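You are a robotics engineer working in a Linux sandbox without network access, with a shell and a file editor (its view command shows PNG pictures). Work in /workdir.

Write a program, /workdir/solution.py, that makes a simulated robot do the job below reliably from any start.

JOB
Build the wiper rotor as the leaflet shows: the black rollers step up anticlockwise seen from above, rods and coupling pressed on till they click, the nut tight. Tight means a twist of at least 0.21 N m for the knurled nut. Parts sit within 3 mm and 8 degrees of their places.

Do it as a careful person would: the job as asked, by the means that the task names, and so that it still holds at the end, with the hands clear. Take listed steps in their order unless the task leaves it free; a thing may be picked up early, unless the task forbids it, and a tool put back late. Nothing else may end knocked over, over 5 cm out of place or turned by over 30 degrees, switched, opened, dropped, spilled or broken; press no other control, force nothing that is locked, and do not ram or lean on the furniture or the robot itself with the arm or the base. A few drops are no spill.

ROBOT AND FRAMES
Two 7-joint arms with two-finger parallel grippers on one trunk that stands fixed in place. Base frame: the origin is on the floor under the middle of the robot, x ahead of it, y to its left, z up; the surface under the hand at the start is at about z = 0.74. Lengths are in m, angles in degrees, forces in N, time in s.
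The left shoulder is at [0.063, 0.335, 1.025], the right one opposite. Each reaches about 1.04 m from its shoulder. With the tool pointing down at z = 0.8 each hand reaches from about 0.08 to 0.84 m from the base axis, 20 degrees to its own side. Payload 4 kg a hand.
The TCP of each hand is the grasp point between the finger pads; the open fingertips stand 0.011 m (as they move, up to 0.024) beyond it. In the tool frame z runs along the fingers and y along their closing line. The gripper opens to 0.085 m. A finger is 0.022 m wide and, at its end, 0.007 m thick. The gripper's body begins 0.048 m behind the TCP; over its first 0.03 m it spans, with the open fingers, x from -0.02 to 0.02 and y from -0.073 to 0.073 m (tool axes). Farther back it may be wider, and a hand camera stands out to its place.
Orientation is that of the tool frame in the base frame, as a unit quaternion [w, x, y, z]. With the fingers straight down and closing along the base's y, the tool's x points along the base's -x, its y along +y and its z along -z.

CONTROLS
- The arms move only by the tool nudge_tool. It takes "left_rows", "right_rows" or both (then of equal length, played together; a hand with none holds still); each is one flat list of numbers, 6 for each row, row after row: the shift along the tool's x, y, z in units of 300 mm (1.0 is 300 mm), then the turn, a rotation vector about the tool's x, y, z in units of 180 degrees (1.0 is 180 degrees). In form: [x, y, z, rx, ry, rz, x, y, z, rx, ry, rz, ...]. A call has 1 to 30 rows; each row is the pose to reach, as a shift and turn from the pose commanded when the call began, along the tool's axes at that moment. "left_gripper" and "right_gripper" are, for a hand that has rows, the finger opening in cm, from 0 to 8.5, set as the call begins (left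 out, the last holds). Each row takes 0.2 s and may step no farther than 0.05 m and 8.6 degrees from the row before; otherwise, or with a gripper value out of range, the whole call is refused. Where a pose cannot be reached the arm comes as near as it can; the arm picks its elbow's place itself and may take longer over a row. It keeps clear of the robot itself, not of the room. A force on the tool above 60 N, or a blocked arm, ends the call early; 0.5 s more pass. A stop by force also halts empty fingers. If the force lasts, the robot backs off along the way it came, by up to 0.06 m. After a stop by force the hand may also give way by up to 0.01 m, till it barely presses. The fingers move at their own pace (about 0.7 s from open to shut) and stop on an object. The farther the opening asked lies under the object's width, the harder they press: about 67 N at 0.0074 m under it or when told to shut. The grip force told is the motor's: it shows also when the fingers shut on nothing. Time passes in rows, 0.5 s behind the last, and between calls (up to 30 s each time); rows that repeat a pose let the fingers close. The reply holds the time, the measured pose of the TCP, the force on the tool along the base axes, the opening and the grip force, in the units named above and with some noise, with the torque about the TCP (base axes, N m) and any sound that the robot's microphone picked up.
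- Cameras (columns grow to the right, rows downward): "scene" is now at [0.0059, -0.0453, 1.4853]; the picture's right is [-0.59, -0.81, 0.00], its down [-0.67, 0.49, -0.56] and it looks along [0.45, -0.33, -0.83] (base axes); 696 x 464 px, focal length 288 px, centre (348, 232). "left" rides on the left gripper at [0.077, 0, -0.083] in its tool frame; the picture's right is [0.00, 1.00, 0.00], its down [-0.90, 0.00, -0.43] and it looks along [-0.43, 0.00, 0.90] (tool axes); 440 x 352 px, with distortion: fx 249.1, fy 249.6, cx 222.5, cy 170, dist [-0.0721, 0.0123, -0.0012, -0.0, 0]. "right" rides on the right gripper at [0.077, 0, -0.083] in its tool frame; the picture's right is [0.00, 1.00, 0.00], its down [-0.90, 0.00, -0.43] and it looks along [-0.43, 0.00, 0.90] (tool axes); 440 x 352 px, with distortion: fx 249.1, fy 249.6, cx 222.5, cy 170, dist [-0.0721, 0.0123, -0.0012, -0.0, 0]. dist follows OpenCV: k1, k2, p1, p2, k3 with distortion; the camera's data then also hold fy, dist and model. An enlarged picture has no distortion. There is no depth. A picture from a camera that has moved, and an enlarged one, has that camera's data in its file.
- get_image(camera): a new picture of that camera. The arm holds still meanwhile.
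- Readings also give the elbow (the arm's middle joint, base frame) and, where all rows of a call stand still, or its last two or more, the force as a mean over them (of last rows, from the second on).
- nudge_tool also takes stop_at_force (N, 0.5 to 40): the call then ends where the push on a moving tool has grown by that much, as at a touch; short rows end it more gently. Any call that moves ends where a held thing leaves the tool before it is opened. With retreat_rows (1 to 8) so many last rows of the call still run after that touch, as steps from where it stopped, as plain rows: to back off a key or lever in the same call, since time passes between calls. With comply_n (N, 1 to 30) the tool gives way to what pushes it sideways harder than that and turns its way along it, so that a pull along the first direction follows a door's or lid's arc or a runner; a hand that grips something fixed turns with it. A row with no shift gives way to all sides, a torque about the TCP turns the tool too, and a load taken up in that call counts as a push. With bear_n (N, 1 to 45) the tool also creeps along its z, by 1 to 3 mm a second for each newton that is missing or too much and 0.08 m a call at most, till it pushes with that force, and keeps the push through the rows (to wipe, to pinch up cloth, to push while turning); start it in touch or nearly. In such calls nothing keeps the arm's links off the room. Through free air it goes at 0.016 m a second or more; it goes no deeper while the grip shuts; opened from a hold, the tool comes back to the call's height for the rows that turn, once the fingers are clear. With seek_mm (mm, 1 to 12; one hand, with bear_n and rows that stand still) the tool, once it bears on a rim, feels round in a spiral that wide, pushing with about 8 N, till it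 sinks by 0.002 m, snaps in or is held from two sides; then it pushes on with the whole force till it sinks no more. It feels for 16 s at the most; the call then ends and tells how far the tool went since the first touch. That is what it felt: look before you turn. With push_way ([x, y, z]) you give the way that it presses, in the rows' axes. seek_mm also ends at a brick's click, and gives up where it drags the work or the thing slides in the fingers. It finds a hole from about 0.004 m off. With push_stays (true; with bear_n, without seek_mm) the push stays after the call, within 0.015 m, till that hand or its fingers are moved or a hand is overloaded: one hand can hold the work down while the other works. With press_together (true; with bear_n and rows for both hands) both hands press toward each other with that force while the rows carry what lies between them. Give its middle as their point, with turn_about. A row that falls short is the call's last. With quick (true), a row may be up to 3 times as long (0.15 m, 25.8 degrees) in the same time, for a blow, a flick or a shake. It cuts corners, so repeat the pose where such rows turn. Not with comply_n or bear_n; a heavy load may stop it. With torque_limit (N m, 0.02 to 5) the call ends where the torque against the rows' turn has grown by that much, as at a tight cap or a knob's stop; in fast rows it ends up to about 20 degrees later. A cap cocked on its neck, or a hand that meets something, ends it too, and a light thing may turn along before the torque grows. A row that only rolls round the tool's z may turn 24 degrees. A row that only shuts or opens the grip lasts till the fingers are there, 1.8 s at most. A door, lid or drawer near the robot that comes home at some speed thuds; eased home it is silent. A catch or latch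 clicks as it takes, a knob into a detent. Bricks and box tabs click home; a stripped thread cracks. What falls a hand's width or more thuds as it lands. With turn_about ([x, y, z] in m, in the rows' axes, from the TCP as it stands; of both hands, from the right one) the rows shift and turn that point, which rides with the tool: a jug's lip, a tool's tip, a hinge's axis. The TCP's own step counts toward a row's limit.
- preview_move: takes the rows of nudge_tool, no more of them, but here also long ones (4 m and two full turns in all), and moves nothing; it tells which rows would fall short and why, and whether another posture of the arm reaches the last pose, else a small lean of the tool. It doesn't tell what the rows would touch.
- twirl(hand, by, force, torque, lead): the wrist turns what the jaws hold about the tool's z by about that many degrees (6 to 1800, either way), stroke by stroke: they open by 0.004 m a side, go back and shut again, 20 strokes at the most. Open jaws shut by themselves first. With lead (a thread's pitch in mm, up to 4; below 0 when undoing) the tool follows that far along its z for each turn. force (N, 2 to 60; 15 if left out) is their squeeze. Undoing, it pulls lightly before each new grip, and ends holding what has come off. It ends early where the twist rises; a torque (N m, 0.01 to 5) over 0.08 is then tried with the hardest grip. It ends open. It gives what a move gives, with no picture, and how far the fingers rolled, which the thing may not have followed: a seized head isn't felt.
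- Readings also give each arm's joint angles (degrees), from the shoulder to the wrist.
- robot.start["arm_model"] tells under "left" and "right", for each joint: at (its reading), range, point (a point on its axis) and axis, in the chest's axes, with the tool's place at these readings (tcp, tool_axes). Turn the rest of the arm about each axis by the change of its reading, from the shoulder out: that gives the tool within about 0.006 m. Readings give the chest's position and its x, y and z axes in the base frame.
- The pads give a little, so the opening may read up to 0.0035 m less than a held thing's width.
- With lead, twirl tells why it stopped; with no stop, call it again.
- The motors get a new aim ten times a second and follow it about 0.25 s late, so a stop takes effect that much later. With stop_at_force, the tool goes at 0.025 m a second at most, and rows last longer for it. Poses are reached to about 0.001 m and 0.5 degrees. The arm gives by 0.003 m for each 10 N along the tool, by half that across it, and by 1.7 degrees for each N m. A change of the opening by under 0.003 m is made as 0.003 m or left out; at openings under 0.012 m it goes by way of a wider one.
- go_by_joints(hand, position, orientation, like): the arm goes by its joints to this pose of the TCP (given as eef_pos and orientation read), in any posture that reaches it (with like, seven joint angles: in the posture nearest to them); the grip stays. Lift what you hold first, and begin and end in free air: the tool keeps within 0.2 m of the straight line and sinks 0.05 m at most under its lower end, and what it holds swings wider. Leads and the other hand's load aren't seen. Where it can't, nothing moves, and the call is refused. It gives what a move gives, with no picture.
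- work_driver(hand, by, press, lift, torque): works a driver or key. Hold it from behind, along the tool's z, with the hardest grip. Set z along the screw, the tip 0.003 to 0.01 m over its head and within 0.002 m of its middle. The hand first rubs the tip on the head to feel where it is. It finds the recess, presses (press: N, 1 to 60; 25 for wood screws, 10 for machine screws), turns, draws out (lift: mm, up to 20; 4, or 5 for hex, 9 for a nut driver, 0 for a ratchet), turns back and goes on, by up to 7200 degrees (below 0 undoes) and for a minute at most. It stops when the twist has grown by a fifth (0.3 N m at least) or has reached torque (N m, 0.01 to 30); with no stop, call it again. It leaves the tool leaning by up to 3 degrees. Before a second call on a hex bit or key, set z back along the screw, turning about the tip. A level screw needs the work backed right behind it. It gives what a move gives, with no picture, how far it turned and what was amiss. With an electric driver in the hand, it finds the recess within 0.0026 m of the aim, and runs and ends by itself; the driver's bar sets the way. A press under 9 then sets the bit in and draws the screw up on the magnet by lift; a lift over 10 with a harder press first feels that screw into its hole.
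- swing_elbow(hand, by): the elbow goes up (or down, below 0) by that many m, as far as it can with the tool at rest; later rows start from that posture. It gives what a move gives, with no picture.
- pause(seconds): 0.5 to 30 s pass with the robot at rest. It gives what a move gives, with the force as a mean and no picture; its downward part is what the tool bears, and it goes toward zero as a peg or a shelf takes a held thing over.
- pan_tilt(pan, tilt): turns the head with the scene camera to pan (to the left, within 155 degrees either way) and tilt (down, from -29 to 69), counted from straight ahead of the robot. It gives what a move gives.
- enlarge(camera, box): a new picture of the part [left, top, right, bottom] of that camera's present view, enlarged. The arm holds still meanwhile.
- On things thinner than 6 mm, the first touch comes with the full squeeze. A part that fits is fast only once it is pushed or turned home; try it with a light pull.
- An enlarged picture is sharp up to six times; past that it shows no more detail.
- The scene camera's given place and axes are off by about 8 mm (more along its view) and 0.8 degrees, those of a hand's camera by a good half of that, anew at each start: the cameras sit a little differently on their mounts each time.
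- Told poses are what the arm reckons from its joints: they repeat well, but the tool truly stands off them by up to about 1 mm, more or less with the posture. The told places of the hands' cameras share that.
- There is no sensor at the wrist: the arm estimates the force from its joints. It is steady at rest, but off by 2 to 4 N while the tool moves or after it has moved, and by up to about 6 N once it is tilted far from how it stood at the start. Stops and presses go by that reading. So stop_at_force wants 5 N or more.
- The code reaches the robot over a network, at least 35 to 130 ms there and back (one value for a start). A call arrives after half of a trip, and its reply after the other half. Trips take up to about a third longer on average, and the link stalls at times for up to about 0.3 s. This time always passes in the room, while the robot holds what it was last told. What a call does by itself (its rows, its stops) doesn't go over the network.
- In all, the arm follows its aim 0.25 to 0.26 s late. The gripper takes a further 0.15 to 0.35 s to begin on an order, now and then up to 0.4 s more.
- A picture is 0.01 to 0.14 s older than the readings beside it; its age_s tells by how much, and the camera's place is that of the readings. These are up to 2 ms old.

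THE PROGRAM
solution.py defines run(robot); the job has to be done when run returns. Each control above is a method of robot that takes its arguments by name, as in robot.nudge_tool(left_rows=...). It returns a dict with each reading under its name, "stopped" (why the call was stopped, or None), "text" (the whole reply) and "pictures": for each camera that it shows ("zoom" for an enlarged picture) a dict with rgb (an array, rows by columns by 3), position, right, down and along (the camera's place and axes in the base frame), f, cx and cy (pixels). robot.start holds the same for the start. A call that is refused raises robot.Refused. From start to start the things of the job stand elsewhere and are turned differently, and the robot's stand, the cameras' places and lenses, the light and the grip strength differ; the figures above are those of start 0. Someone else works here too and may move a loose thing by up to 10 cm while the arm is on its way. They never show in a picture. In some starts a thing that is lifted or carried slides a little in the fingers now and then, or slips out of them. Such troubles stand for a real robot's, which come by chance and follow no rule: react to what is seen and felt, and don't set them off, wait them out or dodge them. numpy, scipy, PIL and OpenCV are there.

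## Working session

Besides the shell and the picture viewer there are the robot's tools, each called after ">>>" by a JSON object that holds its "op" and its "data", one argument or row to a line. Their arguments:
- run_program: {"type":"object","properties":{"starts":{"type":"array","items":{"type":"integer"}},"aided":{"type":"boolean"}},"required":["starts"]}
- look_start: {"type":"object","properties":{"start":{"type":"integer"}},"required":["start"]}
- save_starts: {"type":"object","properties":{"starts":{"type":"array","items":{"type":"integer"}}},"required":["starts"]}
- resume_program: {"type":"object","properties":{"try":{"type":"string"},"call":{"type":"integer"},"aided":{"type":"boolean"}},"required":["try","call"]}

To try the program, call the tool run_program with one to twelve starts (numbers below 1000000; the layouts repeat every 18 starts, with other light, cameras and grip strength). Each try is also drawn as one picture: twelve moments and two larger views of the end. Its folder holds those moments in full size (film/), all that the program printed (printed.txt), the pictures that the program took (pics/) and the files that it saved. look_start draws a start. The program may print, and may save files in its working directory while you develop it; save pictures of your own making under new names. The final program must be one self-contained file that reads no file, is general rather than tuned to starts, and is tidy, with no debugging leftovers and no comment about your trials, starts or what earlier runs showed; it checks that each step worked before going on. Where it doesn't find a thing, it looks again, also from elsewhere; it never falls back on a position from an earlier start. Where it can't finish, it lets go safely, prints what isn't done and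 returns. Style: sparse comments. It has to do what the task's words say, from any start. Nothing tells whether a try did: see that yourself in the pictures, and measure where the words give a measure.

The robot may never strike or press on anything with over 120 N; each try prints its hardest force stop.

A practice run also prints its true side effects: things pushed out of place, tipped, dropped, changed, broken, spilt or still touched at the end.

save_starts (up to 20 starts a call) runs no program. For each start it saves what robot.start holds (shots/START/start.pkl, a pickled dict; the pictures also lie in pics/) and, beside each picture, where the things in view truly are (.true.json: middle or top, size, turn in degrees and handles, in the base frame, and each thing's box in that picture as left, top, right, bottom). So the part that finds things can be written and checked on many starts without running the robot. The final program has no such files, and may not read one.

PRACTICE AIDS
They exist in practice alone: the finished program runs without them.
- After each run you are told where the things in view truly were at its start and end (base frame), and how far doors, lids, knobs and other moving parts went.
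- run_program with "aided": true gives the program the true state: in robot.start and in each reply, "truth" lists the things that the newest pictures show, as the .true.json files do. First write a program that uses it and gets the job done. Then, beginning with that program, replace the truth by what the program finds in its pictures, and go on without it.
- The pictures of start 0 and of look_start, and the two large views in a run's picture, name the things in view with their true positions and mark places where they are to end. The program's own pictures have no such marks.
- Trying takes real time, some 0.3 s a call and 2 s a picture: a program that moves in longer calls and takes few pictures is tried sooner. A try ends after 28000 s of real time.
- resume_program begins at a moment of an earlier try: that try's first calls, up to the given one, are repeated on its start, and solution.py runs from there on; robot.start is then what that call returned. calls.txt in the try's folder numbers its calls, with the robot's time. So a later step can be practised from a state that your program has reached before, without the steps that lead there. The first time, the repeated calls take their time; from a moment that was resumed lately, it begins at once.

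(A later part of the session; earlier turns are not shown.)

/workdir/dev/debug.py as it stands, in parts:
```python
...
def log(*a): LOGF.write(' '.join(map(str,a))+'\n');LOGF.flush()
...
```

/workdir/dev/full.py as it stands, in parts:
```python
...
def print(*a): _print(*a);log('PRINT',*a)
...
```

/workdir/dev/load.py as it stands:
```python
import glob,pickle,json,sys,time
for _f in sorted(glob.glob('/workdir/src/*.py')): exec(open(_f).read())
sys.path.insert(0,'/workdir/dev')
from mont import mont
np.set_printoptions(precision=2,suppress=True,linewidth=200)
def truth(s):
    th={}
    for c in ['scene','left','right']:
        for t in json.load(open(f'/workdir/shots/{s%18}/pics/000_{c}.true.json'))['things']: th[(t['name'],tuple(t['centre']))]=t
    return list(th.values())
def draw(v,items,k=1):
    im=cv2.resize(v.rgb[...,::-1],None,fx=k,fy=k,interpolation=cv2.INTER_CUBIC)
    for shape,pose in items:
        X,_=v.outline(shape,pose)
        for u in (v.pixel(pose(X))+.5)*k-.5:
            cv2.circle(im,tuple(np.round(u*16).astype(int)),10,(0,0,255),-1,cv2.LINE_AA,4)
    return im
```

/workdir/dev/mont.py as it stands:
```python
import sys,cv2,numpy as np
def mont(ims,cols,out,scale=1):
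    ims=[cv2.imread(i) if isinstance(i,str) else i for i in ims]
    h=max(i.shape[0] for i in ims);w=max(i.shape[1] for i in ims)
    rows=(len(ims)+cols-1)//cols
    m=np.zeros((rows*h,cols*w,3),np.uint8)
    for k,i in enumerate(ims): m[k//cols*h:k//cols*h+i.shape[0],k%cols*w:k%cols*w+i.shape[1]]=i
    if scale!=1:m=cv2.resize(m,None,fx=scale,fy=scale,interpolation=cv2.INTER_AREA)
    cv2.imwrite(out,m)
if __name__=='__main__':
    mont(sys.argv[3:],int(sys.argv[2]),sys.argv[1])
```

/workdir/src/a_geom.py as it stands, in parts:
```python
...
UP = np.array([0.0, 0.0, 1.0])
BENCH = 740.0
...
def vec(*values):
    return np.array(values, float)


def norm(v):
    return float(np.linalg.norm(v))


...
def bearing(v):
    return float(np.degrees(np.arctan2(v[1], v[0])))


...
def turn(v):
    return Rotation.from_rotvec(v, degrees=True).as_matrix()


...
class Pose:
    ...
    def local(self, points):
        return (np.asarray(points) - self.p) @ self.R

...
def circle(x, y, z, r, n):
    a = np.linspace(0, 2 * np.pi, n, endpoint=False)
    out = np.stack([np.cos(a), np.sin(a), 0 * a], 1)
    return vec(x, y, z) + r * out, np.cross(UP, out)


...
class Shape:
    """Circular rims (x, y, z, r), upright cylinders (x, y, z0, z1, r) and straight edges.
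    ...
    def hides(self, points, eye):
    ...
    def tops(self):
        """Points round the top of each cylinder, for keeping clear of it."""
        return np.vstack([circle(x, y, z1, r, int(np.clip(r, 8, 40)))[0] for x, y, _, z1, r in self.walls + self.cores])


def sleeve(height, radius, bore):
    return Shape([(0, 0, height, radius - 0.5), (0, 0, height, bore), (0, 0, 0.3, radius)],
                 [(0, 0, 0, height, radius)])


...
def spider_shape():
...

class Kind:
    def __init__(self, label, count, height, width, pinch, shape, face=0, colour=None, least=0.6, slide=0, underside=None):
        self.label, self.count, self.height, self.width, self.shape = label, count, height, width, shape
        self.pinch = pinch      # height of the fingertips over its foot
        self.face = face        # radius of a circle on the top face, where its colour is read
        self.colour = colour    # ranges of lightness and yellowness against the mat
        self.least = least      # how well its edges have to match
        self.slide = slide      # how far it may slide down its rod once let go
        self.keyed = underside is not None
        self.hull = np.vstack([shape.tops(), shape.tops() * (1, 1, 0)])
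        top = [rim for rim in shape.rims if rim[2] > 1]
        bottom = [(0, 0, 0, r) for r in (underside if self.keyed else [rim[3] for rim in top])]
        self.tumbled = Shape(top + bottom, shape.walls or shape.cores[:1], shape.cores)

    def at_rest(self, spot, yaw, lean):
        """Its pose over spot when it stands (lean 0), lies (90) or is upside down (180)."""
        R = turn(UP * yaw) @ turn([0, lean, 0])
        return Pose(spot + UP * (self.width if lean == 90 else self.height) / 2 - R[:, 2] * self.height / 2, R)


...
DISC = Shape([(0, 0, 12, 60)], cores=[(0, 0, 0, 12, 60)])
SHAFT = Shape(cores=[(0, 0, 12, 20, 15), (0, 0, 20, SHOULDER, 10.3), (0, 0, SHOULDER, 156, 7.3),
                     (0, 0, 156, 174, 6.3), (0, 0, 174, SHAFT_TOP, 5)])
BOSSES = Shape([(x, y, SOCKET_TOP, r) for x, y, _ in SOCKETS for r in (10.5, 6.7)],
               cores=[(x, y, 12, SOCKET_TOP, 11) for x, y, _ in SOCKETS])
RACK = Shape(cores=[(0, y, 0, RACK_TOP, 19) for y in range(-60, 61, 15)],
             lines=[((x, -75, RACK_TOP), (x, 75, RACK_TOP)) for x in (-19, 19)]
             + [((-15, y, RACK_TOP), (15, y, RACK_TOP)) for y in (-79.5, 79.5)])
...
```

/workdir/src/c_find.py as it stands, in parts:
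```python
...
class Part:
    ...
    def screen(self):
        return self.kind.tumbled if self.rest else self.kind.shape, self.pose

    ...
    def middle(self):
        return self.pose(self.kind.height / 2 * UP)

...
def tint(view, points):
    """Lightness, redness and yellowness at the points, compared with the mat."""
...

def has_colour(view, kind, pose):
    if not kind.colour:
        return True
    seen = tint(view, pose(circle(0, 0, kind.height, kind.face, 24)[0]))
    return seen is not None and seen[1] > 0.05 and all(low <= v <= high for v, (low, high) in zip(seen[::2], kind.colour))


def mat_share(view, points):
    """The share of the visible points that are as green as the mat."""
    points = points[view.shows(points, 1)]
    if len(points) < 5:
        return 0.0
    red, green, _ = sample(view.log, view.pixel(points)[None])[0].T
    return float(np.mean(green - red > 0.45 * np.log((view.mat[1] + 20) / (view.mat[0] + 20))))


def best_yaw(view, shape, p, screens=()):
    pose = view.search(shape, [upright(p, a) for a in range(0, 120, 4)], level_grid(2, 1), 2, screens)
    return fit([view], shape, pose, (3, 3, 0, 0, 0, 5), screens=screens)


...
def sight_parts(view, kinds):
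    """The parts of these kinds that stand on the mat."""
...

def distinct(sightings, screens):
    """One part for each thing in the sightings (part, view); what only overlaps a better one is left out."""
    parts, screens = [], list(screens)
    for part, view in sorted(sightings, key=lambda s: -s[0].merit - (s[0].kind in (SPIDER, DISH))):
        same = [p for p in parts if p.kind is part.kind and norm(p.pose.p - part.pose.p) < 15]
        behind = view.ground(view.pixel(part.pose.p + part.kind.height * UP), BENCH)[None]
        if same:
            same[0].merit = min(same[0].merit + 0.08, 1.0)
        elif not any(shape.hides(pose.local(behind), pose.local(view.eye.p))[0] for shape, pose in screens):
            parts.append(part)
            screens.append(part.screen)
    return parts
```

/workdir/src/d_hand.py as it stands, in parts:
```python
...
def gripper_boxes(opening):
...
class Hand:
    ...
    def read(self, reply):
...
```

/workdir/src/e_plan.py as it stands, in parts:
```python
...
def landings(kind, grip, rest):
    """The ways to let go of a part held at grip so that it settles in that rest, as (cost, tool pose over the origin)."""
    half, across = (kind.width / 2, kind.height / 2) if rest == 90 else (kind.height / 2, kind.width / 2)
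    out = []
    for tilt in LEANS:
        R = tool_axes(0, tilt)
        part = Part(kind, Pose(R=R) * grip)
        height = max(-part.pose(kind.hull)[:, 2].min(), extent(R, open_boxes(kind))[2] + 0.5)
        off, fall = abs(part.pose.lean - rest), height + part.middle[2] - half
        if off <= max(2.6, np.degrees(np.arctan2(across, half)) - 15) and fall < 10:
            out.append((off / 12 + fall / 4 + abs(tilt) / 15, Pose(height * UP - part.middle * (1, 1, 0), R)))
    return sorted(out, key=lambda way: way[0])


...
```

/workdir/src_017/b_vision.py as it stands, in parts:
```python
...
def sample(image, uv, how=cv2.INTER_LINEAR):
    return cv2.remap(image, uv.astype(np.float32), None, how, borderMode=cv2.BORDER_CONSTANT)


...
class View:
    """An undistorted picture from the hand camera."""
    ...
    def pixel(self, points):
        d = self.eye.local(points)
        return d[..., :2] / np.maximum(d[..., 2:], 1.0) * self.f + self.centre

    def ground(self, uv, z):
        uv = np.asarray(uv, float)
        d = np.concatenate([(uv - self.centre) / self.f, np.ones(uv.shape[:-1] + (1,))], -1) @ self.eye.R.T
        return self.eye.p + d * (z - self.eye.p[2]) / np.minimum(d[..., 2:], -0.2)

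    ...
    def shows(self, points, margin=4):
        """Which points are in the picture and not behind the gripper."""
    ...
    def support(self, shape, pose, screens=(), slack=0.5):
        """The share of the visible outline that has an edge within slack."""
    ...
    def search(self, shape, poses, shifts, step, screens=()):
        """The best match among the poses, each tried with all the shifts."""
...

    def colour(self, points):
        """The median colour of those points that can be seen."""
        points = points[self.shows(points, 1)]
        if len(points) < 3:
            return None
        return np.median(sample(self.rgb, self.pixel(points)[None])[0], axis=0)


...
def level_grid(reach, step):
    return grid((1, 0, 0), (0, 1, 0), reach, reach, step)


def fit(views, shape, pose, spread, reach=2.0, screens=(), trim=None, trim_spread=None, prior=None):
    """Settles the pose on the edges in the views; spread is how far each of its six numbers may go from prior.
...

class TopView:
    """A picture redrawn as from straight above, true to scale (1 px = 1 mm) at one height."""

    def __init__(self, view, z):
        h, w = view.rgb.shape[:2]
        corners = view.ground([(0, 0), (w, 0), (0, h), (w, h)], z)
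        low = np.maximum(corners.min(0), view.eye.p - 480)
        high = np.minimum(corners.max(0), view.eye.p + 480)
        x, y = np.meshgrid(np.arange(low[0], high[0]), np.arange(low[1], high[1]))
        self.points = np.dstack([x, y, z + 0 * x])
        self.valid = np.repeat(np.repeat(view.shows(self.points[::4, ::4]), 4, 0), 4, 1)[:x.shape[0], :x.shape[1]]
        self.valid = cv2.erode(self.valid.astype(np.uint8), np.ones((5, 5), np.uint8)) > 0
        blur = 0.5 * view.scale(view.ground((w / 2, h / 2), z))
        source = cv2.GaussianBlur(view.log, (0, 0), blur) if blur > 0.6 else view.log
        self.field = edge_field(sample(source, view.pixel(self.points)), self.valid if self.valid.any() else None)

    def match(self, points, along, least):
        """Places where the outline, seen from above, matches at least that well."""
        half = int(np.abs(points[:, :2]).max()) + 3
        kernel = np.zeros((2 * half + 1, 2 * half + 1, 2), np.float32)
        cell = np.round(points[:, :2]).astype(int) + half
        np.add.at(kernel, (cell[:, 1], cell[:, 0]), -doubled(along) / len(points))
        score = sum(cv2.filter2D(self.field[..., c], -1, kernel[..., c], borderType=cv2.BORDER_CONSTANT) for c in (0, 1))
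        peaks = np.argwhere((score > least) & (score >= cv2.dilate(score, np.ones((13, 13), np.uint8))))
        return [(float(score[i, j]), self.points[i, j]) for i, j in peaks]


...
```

```bash
cd /workdir
for s in 2 12 11; do grep -h "leaflet\|== lay\|laid\|survey [0-9]\|^close\|PRINT" runs/019_start$s/log.txt | cut -c1-70 | tr '\n' ';'; echo; done; grep -B12 "fell short" runs/019_start11/log.txt | cut -c1-170; grep "stock" runs/019_start11/log.txt | cut -c1-600
cat > /tmp/v.py <<'EOF'
exec(open('/workdir/dev/load.py').read())
import re
V=pickle.load(open('runs/019_start2/views.pkl','rb'));L=open('runs/019_start2/log.txt').read()
a,b=map(int,re.search(r'survey (\d+) (\d+)',L).groups())
idx=[a,a+1,a+2,a+3]+[int(x) for x in re.findall(r'close .* (\d+)\n',L)][::2]
mont([np.ascontiguousarray(V[i][1]['rgb'][...,::-1]) for i in idx[:12]],4,'/tmp/m.png',0.9)
EOF
python /tmp/v.py
```

```text
leaflet [ 41.1 -78.9   0. ] 2.8591251586592663;== lay guide rod [ 676.  -185.7  740. ] (0.07181787764488637, 280, 35);laid [607.  104.7 745. ] 160.15510540849567;== lay white roller [350.1 158.1 740. ] (0.0065005402031004895, 190, 3;laid [486.6  14.5 753. ] 119.41677367041305;== lay black roller [497.1  96.8 740. ] (0.029606973254423498, 150, 35;laid [456.2 104.9 753. ] -39.80246651648583;== lay coupling [ 472.3 -391.2  740. ] (1.679248924361977e-06, 180, 35;laid [ 575.3 -405.3  757. ] 79.52953204599433;== lay knurled nut [ 505.9 -320.1  740. ] (8.796638694252107e-05, 160,;laid [ 515.1 -314.9  756. ] 99.6070661385506;== lay thrust ring [391.9 -33.7 740. ] (4.410016512076926e-09, 220, 35;laid [397.  -15.3 751. ] 120.24345008544145;== lay distributor dish [ 558.6 -224.1  740. ] (3.663732491784268e-06,;laid [ 486.5 -224.5  767. ] 100.04233394786867;== lay guide rod [ 675.9 -245.7  740. ]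 (0.0590299292351506, 270, 35);laid [ 605.8 -315.6  745. ] 120.14712760227071;survey 19 31;close guide rod 31;close guide rod 32;close white roller 33;close white roller 34;close black roller 35;close black roller 36;close coupling 37;close coupling 38;close knurled nut 39;close knurled nut 40;close thrust ring 41;close thrust ring 42;close distributor dish 43;close distributor dish 44;close guide rod 45;close guide rod 46;
leaflet [ 56.4 -12.9   0. ] 5.75487000913078;== lay guide rod [ 677.3 -283.5  740. ] (0.060566473267786795, 100, 35;laid [488.2   7.8 745. ] 120.10813661913735;== lay white roller [ 469.2 -309.5  740. ] (2.097094226565244e-08, 180;laid [ 516.6 -442.7  753. ] 59.98683118028791;== lay black roller [ 294.8 -260.5  740. ] (6.2560109763247145e-09, 20;laid [ 426.4 -352.1  753. ] 80.19417944847494;== lay coupling [ 610.8 -544.8  740. ] (0.048672175591807934, 300, 35);laid [ 546.3 -503.2  757. ] 79.77700319996814;== lay knurled nut [ 625.1 -254.4  740. ] (np.float64(1.93940473148268;laid [ 606.7 -293.6  756. ] 79.93534003927856;== lay thrust ring [ 567.7 -355.2  740. ] (0.002302633754556041, 220, ;PRINT thrust ring the thrust ring is not where it was;== lay distributor dish [ 626.3 -466.9  740. ] (np.float64(2.788549611;laid [ 516.5 -472.2  767. ] 60.0091698541672;== lay guide rod [ 677.1 -343.5  740. ] (0.05551785009210899, 260, 35);laid [428.2 -83.2 745. ] 99.76790630175056;survey 55 67;close guide rod 67;close guide rod 68;close distributor dish 69;close distributor dish 70;close guide rod 71;close guide rod 72;
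PRINT calibrating the camera: the rotor is not where it was;leaflet [ 52. -19.  -0.] 0.19946344731320756;== lay guide rod [ 623.7 -183.7  740. ] (0.024782272674182863, 130, 30;laid [ 552.6 -135.2  745. ] 99.36538919562632;== lay white roller [ 319.  -147.9  740. ] (5.4546859731042926e-08, 22;laid [373.5 105.7 753. ] 139.6910098348162;== lay black roller [ 390.4 -149.3  740. ] (2.404883752701757e-05, 190;laid [ 463.2 -134.7  753. ] 119.48112029193426;PRINT no grip coupling;PRINT no grip knurled nut;== lay thrust ring [592.  -49.1 740. ] (0.038609166845048885, 290, 30);laid [552.7 105.6 751. ] 159.77199248889056;== lay distributor dish [ 270.9 -412.4  740. ] (1.4414323240020052e-05;laid [ 373.4 -224.7  767. ] 80.02938328047243;== lay guide rod [ 623.9 -243.7  740. ] (0.019272775548366032, 250, 30;PRINT guide rod the hand fell short of its goal;survey 25 37;close guide rod 37;close guide rod 38;close white roller 39;close white roller 40;close black roller 41;close black roller 42;close thrust ring 43;close thrust ring 44;close distributor dish 45;close distributor dish 46;
== lay guide rod [ 623.9 -243.7  740. ] (0.019272775548366032, 250, 30)
play<go<travel t=263.2 [ 377.3 -207.6  826.6] F [-0.9  2.2 -1. ] w 23.6 g 0 
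jump<travel<pick t=274.6 [ 627.7 -232.5  926. ] F [-1.1 -0.4 -2.8] w 23.6 g 0  [ 21  58  -1  42  23 100  49]
  [12] fit pick [ 622.9 -244.8  740.2] y -110.0 d [-0.4  0.3  0.2] [-0.  0. -0.] sup 0.89
play<go<pick t=276.0 [ 626.9 -233.8  906.3] F [-2.1 -0.7 -1. ] w 23.6 g 0 
play<go<take t=278.3 [ 627.  -233.6  868.8] F [-1.2  0.1  1.2] w 23.6 g 0 
play<grip<take t=279.9 [ 627.  -233.5  869.6] F [-0.5 -0.2  0.9] w 10.0 g 58 
play<go<lift t=281.2 [ 627.1 -233.8  914.4] F [-1.7 -0.1 -0.2] w 10.0 g 58 
play<go<travel t=286.9 [ 627.3 -233.5  997.4] F [-1.7  0.3 -1.5] w 10.0 g 58 
play<travel<put_down t=294.3 [270.6 110.3 878.5] F [-2.1 -1.3  1.3] w 10.0 g 58 
play<travel<put_down t=295.2 [270.8 110.  878.7] F [-1.8 -1.2  1.2] w 10.0 g 58 
play<go<travel t=296.0 [270.8 110.1 878.7] F [-1.9 -1.3  1.2] w 10.0 g 58 
PRINT guide rod the hand fell short of its goal
  stock True trim [ 3.4 -0.1 -8.2  0.2 -0.1 -0.2] guide(623,-183,1.0) guide(623,-243,1.0) guide(624,-303,1.0) thrus(591,-49,1.0) thrus(510,58,1.0) thrus(267,-224,1.0) black(390,-149,1.0) black(209,-48,0.9) black(280,44,0.8) white(318,-147,1.0) white(380,6,1.0) white(440,36,1.0) white(391,-74,1.0) white(519,-13,1.0) white(330,-36,1.0) top s(402,-444,1.0) distr(270,-412,1.0) knurl(425,-307,1.0) coupl(632,-365,1.0)
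```

View /tmp/m.png

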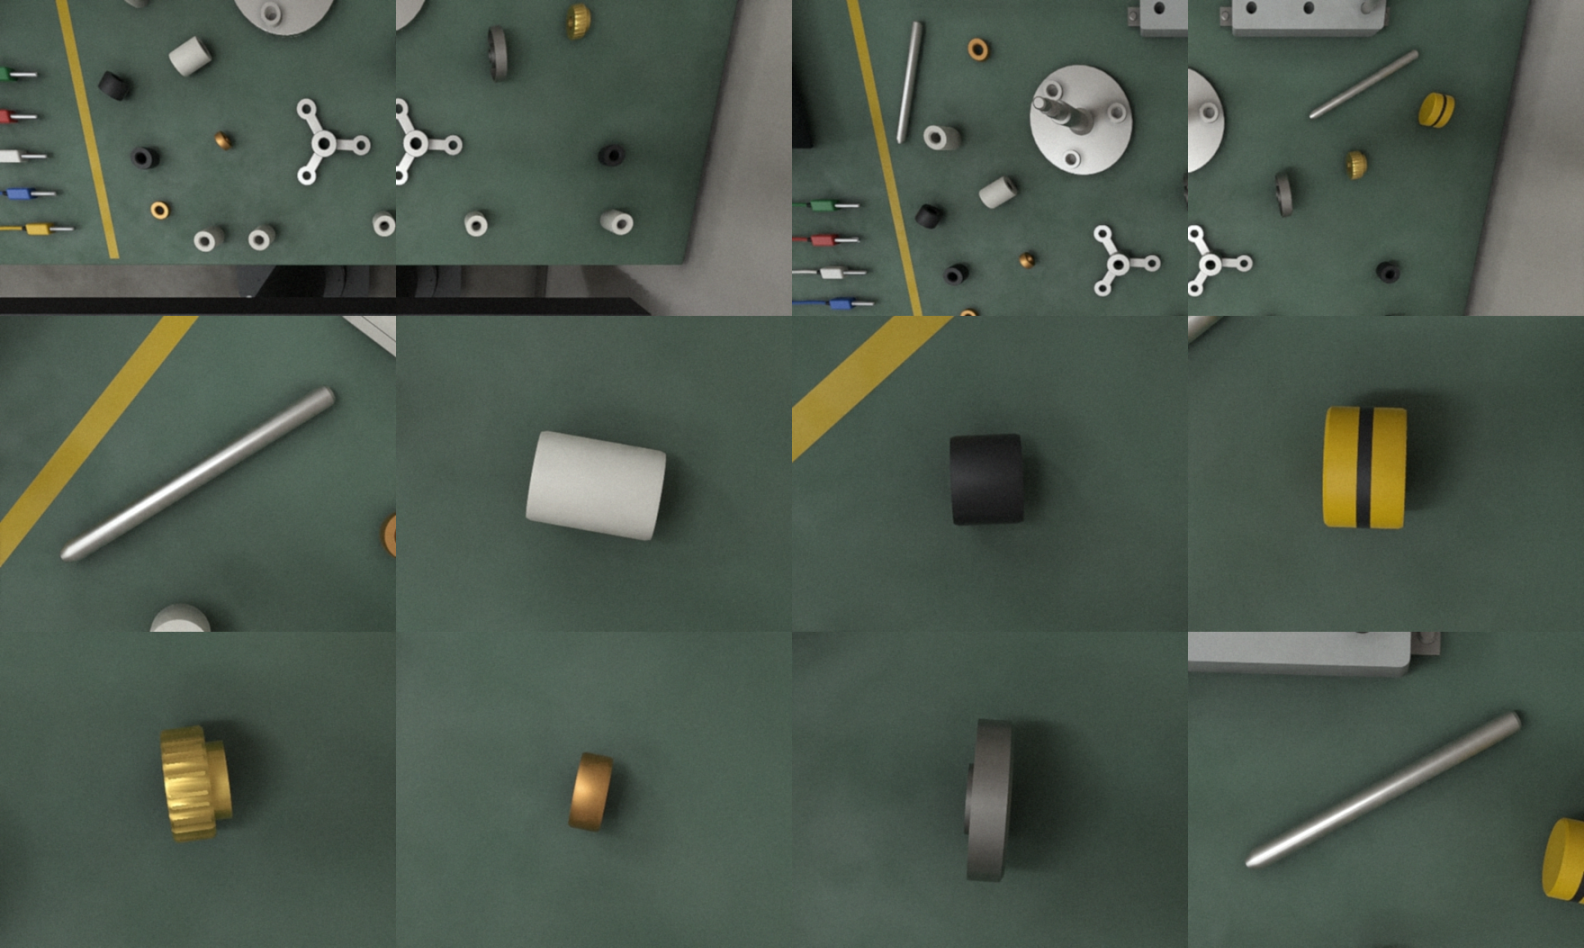

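```bash
cd /workdir
grep -n "refus\|Refus" runs/019_start11/calls.txt | cut -c1-420 | head -2
python - <<'EOF'
def sub(s,a,b,n=1):
    assert s.count(a)>=1,a
    return s.replace(a,b) if n==0 else s.replace(a,b,n)
p='src/a_geom.py';s=open(p).read()
a=s.index('class Kind:');b=s.index('DISC = ')
s=s[:a]+'''def turned(*steps, top=(), bottom=()):
    """A round part as seen from any side: its steps (z0, z1, r) and the radii of further rims on its end faces."""
    rims = [(0, 0, z, r - 0.4) for z0, z1, r in steps for z in (z0, z1)]
    rims += [(0, 0, steps[-1][1], r) for r in top] + [(0, 0, 0, r) for r in bottom]
    return Shape(rims, [(0, 0, *step) for step in steps])


class Kind:
    def __init__(self, label, count, height, width, pinch, shape, body, colour, face=0, least=0.6, slide=0):
        self.label, self.count, self.height, self.width, self.shape = label, count, height, width, shape
        self.pinch = pinch      # height of the fingertips over its foot
        self.body = body        # its shape once it has fallen over
        self.colour = colour    # ranges of lightness and yellowness against the mat
        self.face = face        # radius of a circle on the top face, where its colour is read
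        self.least = least      # how well its edges have to match
        self.slide = slide      # how far it may slide down its rod once let go
        self.keyed = not slide  # it has a right way up
        self.hull = np.vstack([shape.tops(), shape.tops() * (1, 1, 0)])

    def at_rest(self, spot, yaw, lean):
        """Its pose over spot when it stands (lean 0), lies (90) or is upside down (180)."""
        R = turn(UP * yaw) @ turn([0, lean, 0])
        return Pose(spot + UP * (self.width if lean == 90 else self.height) / 2 - R[:, 2] * self.height / 2, R)


STEEL, YELLOW = ((-0.6, 3), (-0.4, 0.1)), ((-0.5, 3), (0.2, 3))
ROD_SHAPE = Shape([(0, 0, 135, 2.5), (0, 0, 0.5, 5)], [(0, 0, 0, 129, 5)], [(0, 0, 129, 135, 3)])
ROD = Kind('guide rod', 3, 135, 10, 103, ROD_SHAPE, ROD_SHAPE, STEEL)
RING = Kind('thrust ring', 3, 9, 22, 0.5, Shape([(0, 0, 9, 10.5), (0, 0, 9, 6.5)], cores=[(0, 0, 0, 9, 11)]),
            turned((0, 9, 11), top=[6.5], bottom=[6.5]), ((0, 3), (0.03, 0.7)), 8.5, slide=65)
BLACK = Kind('black roller', 3, 20, 26, 3, sleeve(20, 13, 7.5), turned((0, 20, 13), top=[7.5], bottom=[7.5]),
             ((-4, 0.3), (-0.45, 0.1)), 10, 0.42, slide=55)
WHITE = Kind('white roller', 6, 36, 26, 14, sleeve(36, 13, 7.5), turned((0, 36, 13), top=[7.5], bottom=[7.5]),
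             ((0.35, 3), (-0.4, 0.05)), 10, 0.7, slide=45)
SPIDER = Kind('top spider', 1, 20, 30, 10, spider_shape(), None, STEEL, 11, 0.5)
DISH = Kind('distributor dish', 1, 14, 54, 1.2,
            Shape([(0, 0, 12, 27), (0, 0, 12, 24.4), (0, 0, 14, 12), (0, 0, 14, 7.25)], cores=[(0, 0, 0, 12, 27), (0, 0, 0, 14, 12)]),
            turned((0, 12, 27), (12, 14, 12), top=[7.25], bottom=[7.25]), STEEL, 9.6, 0.5)
NUT = Kind('knurled nut', 1, 17, 32, 5, Shape([(0, 0, 17, 15.3), (0, 0, 17, 6.25)], cores=[(0, 0, 0, 17, 16)]),
           turned((0, 5, 11), (5, 17, 15.8), top=[6.25], bottom=[6.25]), YELLOW, 11, 0.7)
COUPLING = Kind('coupling', 1, 22, 34, 5, Shape([(0, 0, 22, 16.4)], [(0, 0, 0, 22, 17)]),
                turned((0, 22, 17), bottom=[5]), YELLOW, 4, 0.7)
LOOSE = [RING, BLACK, WHITE, SPIDER, DISH, NUT, COUPLING]

'''+s[b:]
open(p,'w').write(s)

p='src/b_vision.py';s=open(p).read()
s=sub(s,'''    def colour(self, points):''','''    def green(self, points):
        """Which points are as green as the mat."""
        colour = sample(self.log, self.pixel(points))
        return colour[..., 1] - colour[..., 0] > 0.45 * np.log((self.mat[1] + 20) / (self.mat[0] + 20))

    def colour(self, points):''')
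s=sub(s,'''class TopView:
    """A picture redrawn as from straight above, true to scale (1 px = 1 mm) at one height."""

    def __init__(self, view, z):
        h, w = view.rgb.shape[:2]
        corners = view.ground([(0, 0), (w, 0), (0, h), (w, h)], z)
        low = np.maximum(corners.min(0), view.eye.p - 480)
        high = np.minimum(corners.max(0), view.eye.p + 480)
        x, y = np.meshgrid(np.arange(low[0], high[0]), np.arange(low[1], high[1]))
        self.points = np.dstack([x, y, z + 0 * x])
''','''def raster(view, z, step):
    """A level grid of points that covers the picture."""
    h, w = view.rgb.shape[:2]
    corners = view.ground([(0, 0), (w, 0), (0, h), (w, h)], z)
    low = np.maximum(corners.min(0), view.eye.p - 480)
    high = np.minimum(corners.max(0), view.eye.p + 480)
    x, y = np.meshgrid(np.arange(low[0], high[0], step), np.arange(low[1], high[1], step))
    return np.dstack([x, y, z + 0 * x])


def peaks(score, least, apart):
    return np.argwhere((score > least) & (score >= cv2.dilate(score, np.ones((apart, apart), np.uint8))))


class TopView:
    """A picture redrawn as from straight above, true to scale (1 px = 1 mm) at one height."""

    def __init__(self, view, z):
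        self.points = raster(view, z, 1)
        (h, w), (rows, columns) = view.rgb.shape[:2], self.points.shape[:2]
''')
s=sub(s,"[:x.shape[0], :x.shape[1]]","[:rows, :columns]")
s=sub(s,'''        peaks = np.argwhere((score > least) & (score >= cv2.dilate(score, np.ones((13, 13), np.uint8))))
        return [(float(score[i, j]), self.points[i, j]) for i, j in peaks]''','''        return [(float(score[i, j]), self.points[i, j]) for i, j in peaks(score, least, 13)]''')
open(p,'w').write(s)

p='src/c_find.py';s=open(p).read()
s=sub(s,"self.kind.tumbled","self.kind.body")
a=s.index('def has_colour');b=s.index('def best_yaw')
s=s[:a]+'''def has_colour(view, kind, pose):
    if pose.lean < 20 and kind is ROD:
        return True
    if pose.lean < 20:
        seen = tint(view, pose(circle(0, 0, kind.height, kind.face, 24)[0]))
    else:
        seen = tint(view, pose(np.vstack([circle(0, 0, t * kind.height, 0.28 * kind.width, 10)[0] for t in (0.2, 0.5, 0.8)])))
    slack = 0 if pose.lean < 20 else 0.4
    return seen is not None and seen[1] > 0.05 and kind.colour[0][0] - slack <= seen[0] <= kind.colour[0][1] \\
        and kind.colour[1][0] <= seen[2] <= kind.colour[1][1]


def mat_share(view, points):
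    """The share of the visible points that show the mat."""
    points = points[view.shows(points, 1)]
    return float(view.green(points[None]).mean()) if len(points) > 4 else 0.0


'''+s[b:]
s=sub(s,'''def distinct(''','''def patches(view, kind, rest, screens):
    """Poses at which a patch that isn't mat, nor any known thing, has the size of the fallen part."""
    points = raster(view, BENCH + (kind.width if rest == 90 else kind.height) / 2, 2)
    odd, known = ~view.green(points), np.zeros(points.shape[:2], np.uint8)
    behind = view.ground(view.pixel(points[odd]), BENCH)
    known[odd] = np.any([shape.hides(pose.local(behind), pose.local(view.eye.p)) for shape, pose in screens], axis=0)
    known = cv2.dilate(known, np.ones((5, 5), np.uint8)) > 0
    field = (view.shows(points) * np.where(odd, ~known, -1)).astype(np.float32)
    half = (max(kind.height, kind.width) + 30) // 4
    x, y = 2.0 * np.mgrid[-half:half + 1, -half:half + 1][::-1]
    yaws, scores = range(0, 180, 180 if rest == 180 else 3 if kind is ROD else 15), []
    for c, s, _ in map(heading, yaws):
        beyond = np.hypot(x, y) - kind.width / 2 if rest == 180 else \\
            np.maximum(abs(c * x + s * y) - kind.height / 2, abs(c * y - s * x) - kind.width / 2)
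        inner, outer = beyond < -0.5, (beyond > 3) & (beyond < 8)
        scores.append(cv2.filter2D(field, -1, inner / inner.sum() - 0.6 * outer / outer.sum(), borderType=cv2.BORDER_CONSTANT))
    best, score = np.argmax(scores, axis=0), np.max(scores, axis=0)
    found = sorted(peaks(score, 0.7 if kind is ROD else 0.9, half | 1), key=lambda cell: -score[tuple(cell)])
    return [kind.at_rest(vec(*points[i, j, :2], BENCH), yaws[best[i, j]], rest) for i, j in found[:6]]


def settle(views, kind, spot, yaw, rest, screens, reach):
    """The part in that rest that best fits the views near spot."""
    turns = [0] if rest != 90 else range(-4, 5) if kind is ROD else range(-24, 25, 6)
    poses = [kind.at_rest(spot, yaw + a, rest) for a in turns]
    pose = views[0].search(kind.body, poses, level_grid(reach, 1), 1, screens)
    spread = (1, 3, 3, 4, 0.5, 0) if rest == 90 else (3, 3, 1, 0, 0, 0)
    pose = fit(views, kind.body, pose, spread, screens=screens)
    return Part(kind, pose, np.mean([view.support(kind.body, pose, screens, slack=0.7) for view in views]))


def sight_fallen(view, kind, screens):
    """The parts of this kind that lie on their side or upside down."""
    found = []
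    for rest in (90, 180) if kind in (DISH, NUT, COUPLING) else (90,) if kind.body else ():
        for pose in patches(view, kind, rest, screens):
            if has_colour(view, kind, pose):
                spot = vec(*Part(kind, pose).middle[:2], BENCH)
                found.append(settle([view], kind, spot, bearing(pose.R[:, 2]), rest, screens, 5))
    return [part for part in found if part.merit > 0.45 and has_colour(view, kind, part.pose)]


def distinct(''')
s=sub(s,"norm(p.pose.p - part.pose.p) < 15]","norm(p.middle - part.middle) < 15]")
s=sub(s,"view.pixel(part.pose.p + part.kind.height * UP), BENCH)","view.pixel(part.middle if part.rest else part.pose(part.kind.height * UP)), BENCH)")
open(p,'w').write(s)
p='src/e_plan.py';s=open(p).read()
s=sub(s,"(across, half)) - 15)","(across, half)) - 22)")
open(p,'w').write(s)
EOF
cat > dev/t8.py <<'EOF'
exec(open('/workdir/dev/load.py').read())
import re
K={k.label:k for k in LOOSE+[ROD]}
for s in [2,12,11]:
    d=f'runs/019_start{s}';V=pickle.load(open(d+'/views.pkl','rb'));L=open(d+'/log.txt').read();S=pickle.load(open(d+'/state.pkl','rb'))
    a,b=map(int,re.search(r'survey (\d+) (\d+)',L).groups());P={n:Pose(p,R) for n,p,R in S[-3:]}
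    views=[View(v[1],v[2]) for v in V[a:b]]
    for v in views: v.boxes=np.delete(gripper_boxes(85),range(1,7),0)
    scr=[(DISC+BOSSES+SHAFT,P['rotor']),(RACK,P['rack'])];t=time.time()
    st=distinct([(p,v) for v in views for p in sight_parts(v,LOOSE) if P['leaflet'].local(p.pose.p)[:2].min()<0],scr)
    print(s,'standing',' '.join('%s(%d,%d,%.2f)'%(p.kind.label[:5],*p.middle[:2],p.merit) for p in st if p.merit<.9),round(time.time()-t));t=time.time()
    scr+=[p.screen for p in st if p.merit>.75]
    f=[(p,v) for v in views for k in K.values() for p in sight_fallen(v,k,scr) if P['leaflet'].local(p.middle)[:2].min()<0]
    print(' fallen',' '.join('%s%d(%d,%d,%d,%.2f)'%(p.kind.label[:5],p.rest,*p.middle[:2],bearing(p.pose.R[:,2]),p.merit) for p in distinct(f,scr)),round(time.time()-t), 'rack',P['rack'].p[:2].round())
EOF
python dev/t8.py
```

```text
2 standing coupl(579,-394,0.88) coupl(516,-311,0.75) black(453,103,0.47) 7<string>:100: RuntimeWarning: invalid value encountered in divide
Traceback (most recent call last):
  File "/workdir/dev/t8.py", line 13, in <module>
    f=[(p,v) for v in views for k in K.values() for p in sight_fallen(v,k,scr) if P['leaflet'].local(p.middle)[:2].min()<0]
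                                                         ~~~~~~~~~~~~^^^^^^^^^
  File "<string>", line 159, in sight_fallen
  File "<string>", line 148, in settle
  File "<string>", line 169, in fit
  File "<string>", line 70, in outline
  File "<string>", line 146, in outline
  File "<string>", line 99, in segment
ValueError: cannot convert float NaN to integer
```

```bash
cd /workdir; wc -l src/*
```

```text
  247 src/a_geom.py
  224 src/b_vision.py
  174 src/c_find.py
  176 src/d_hand.py
  136 src/e_plan.py
  661 src/f_job.py
 1618 total
```

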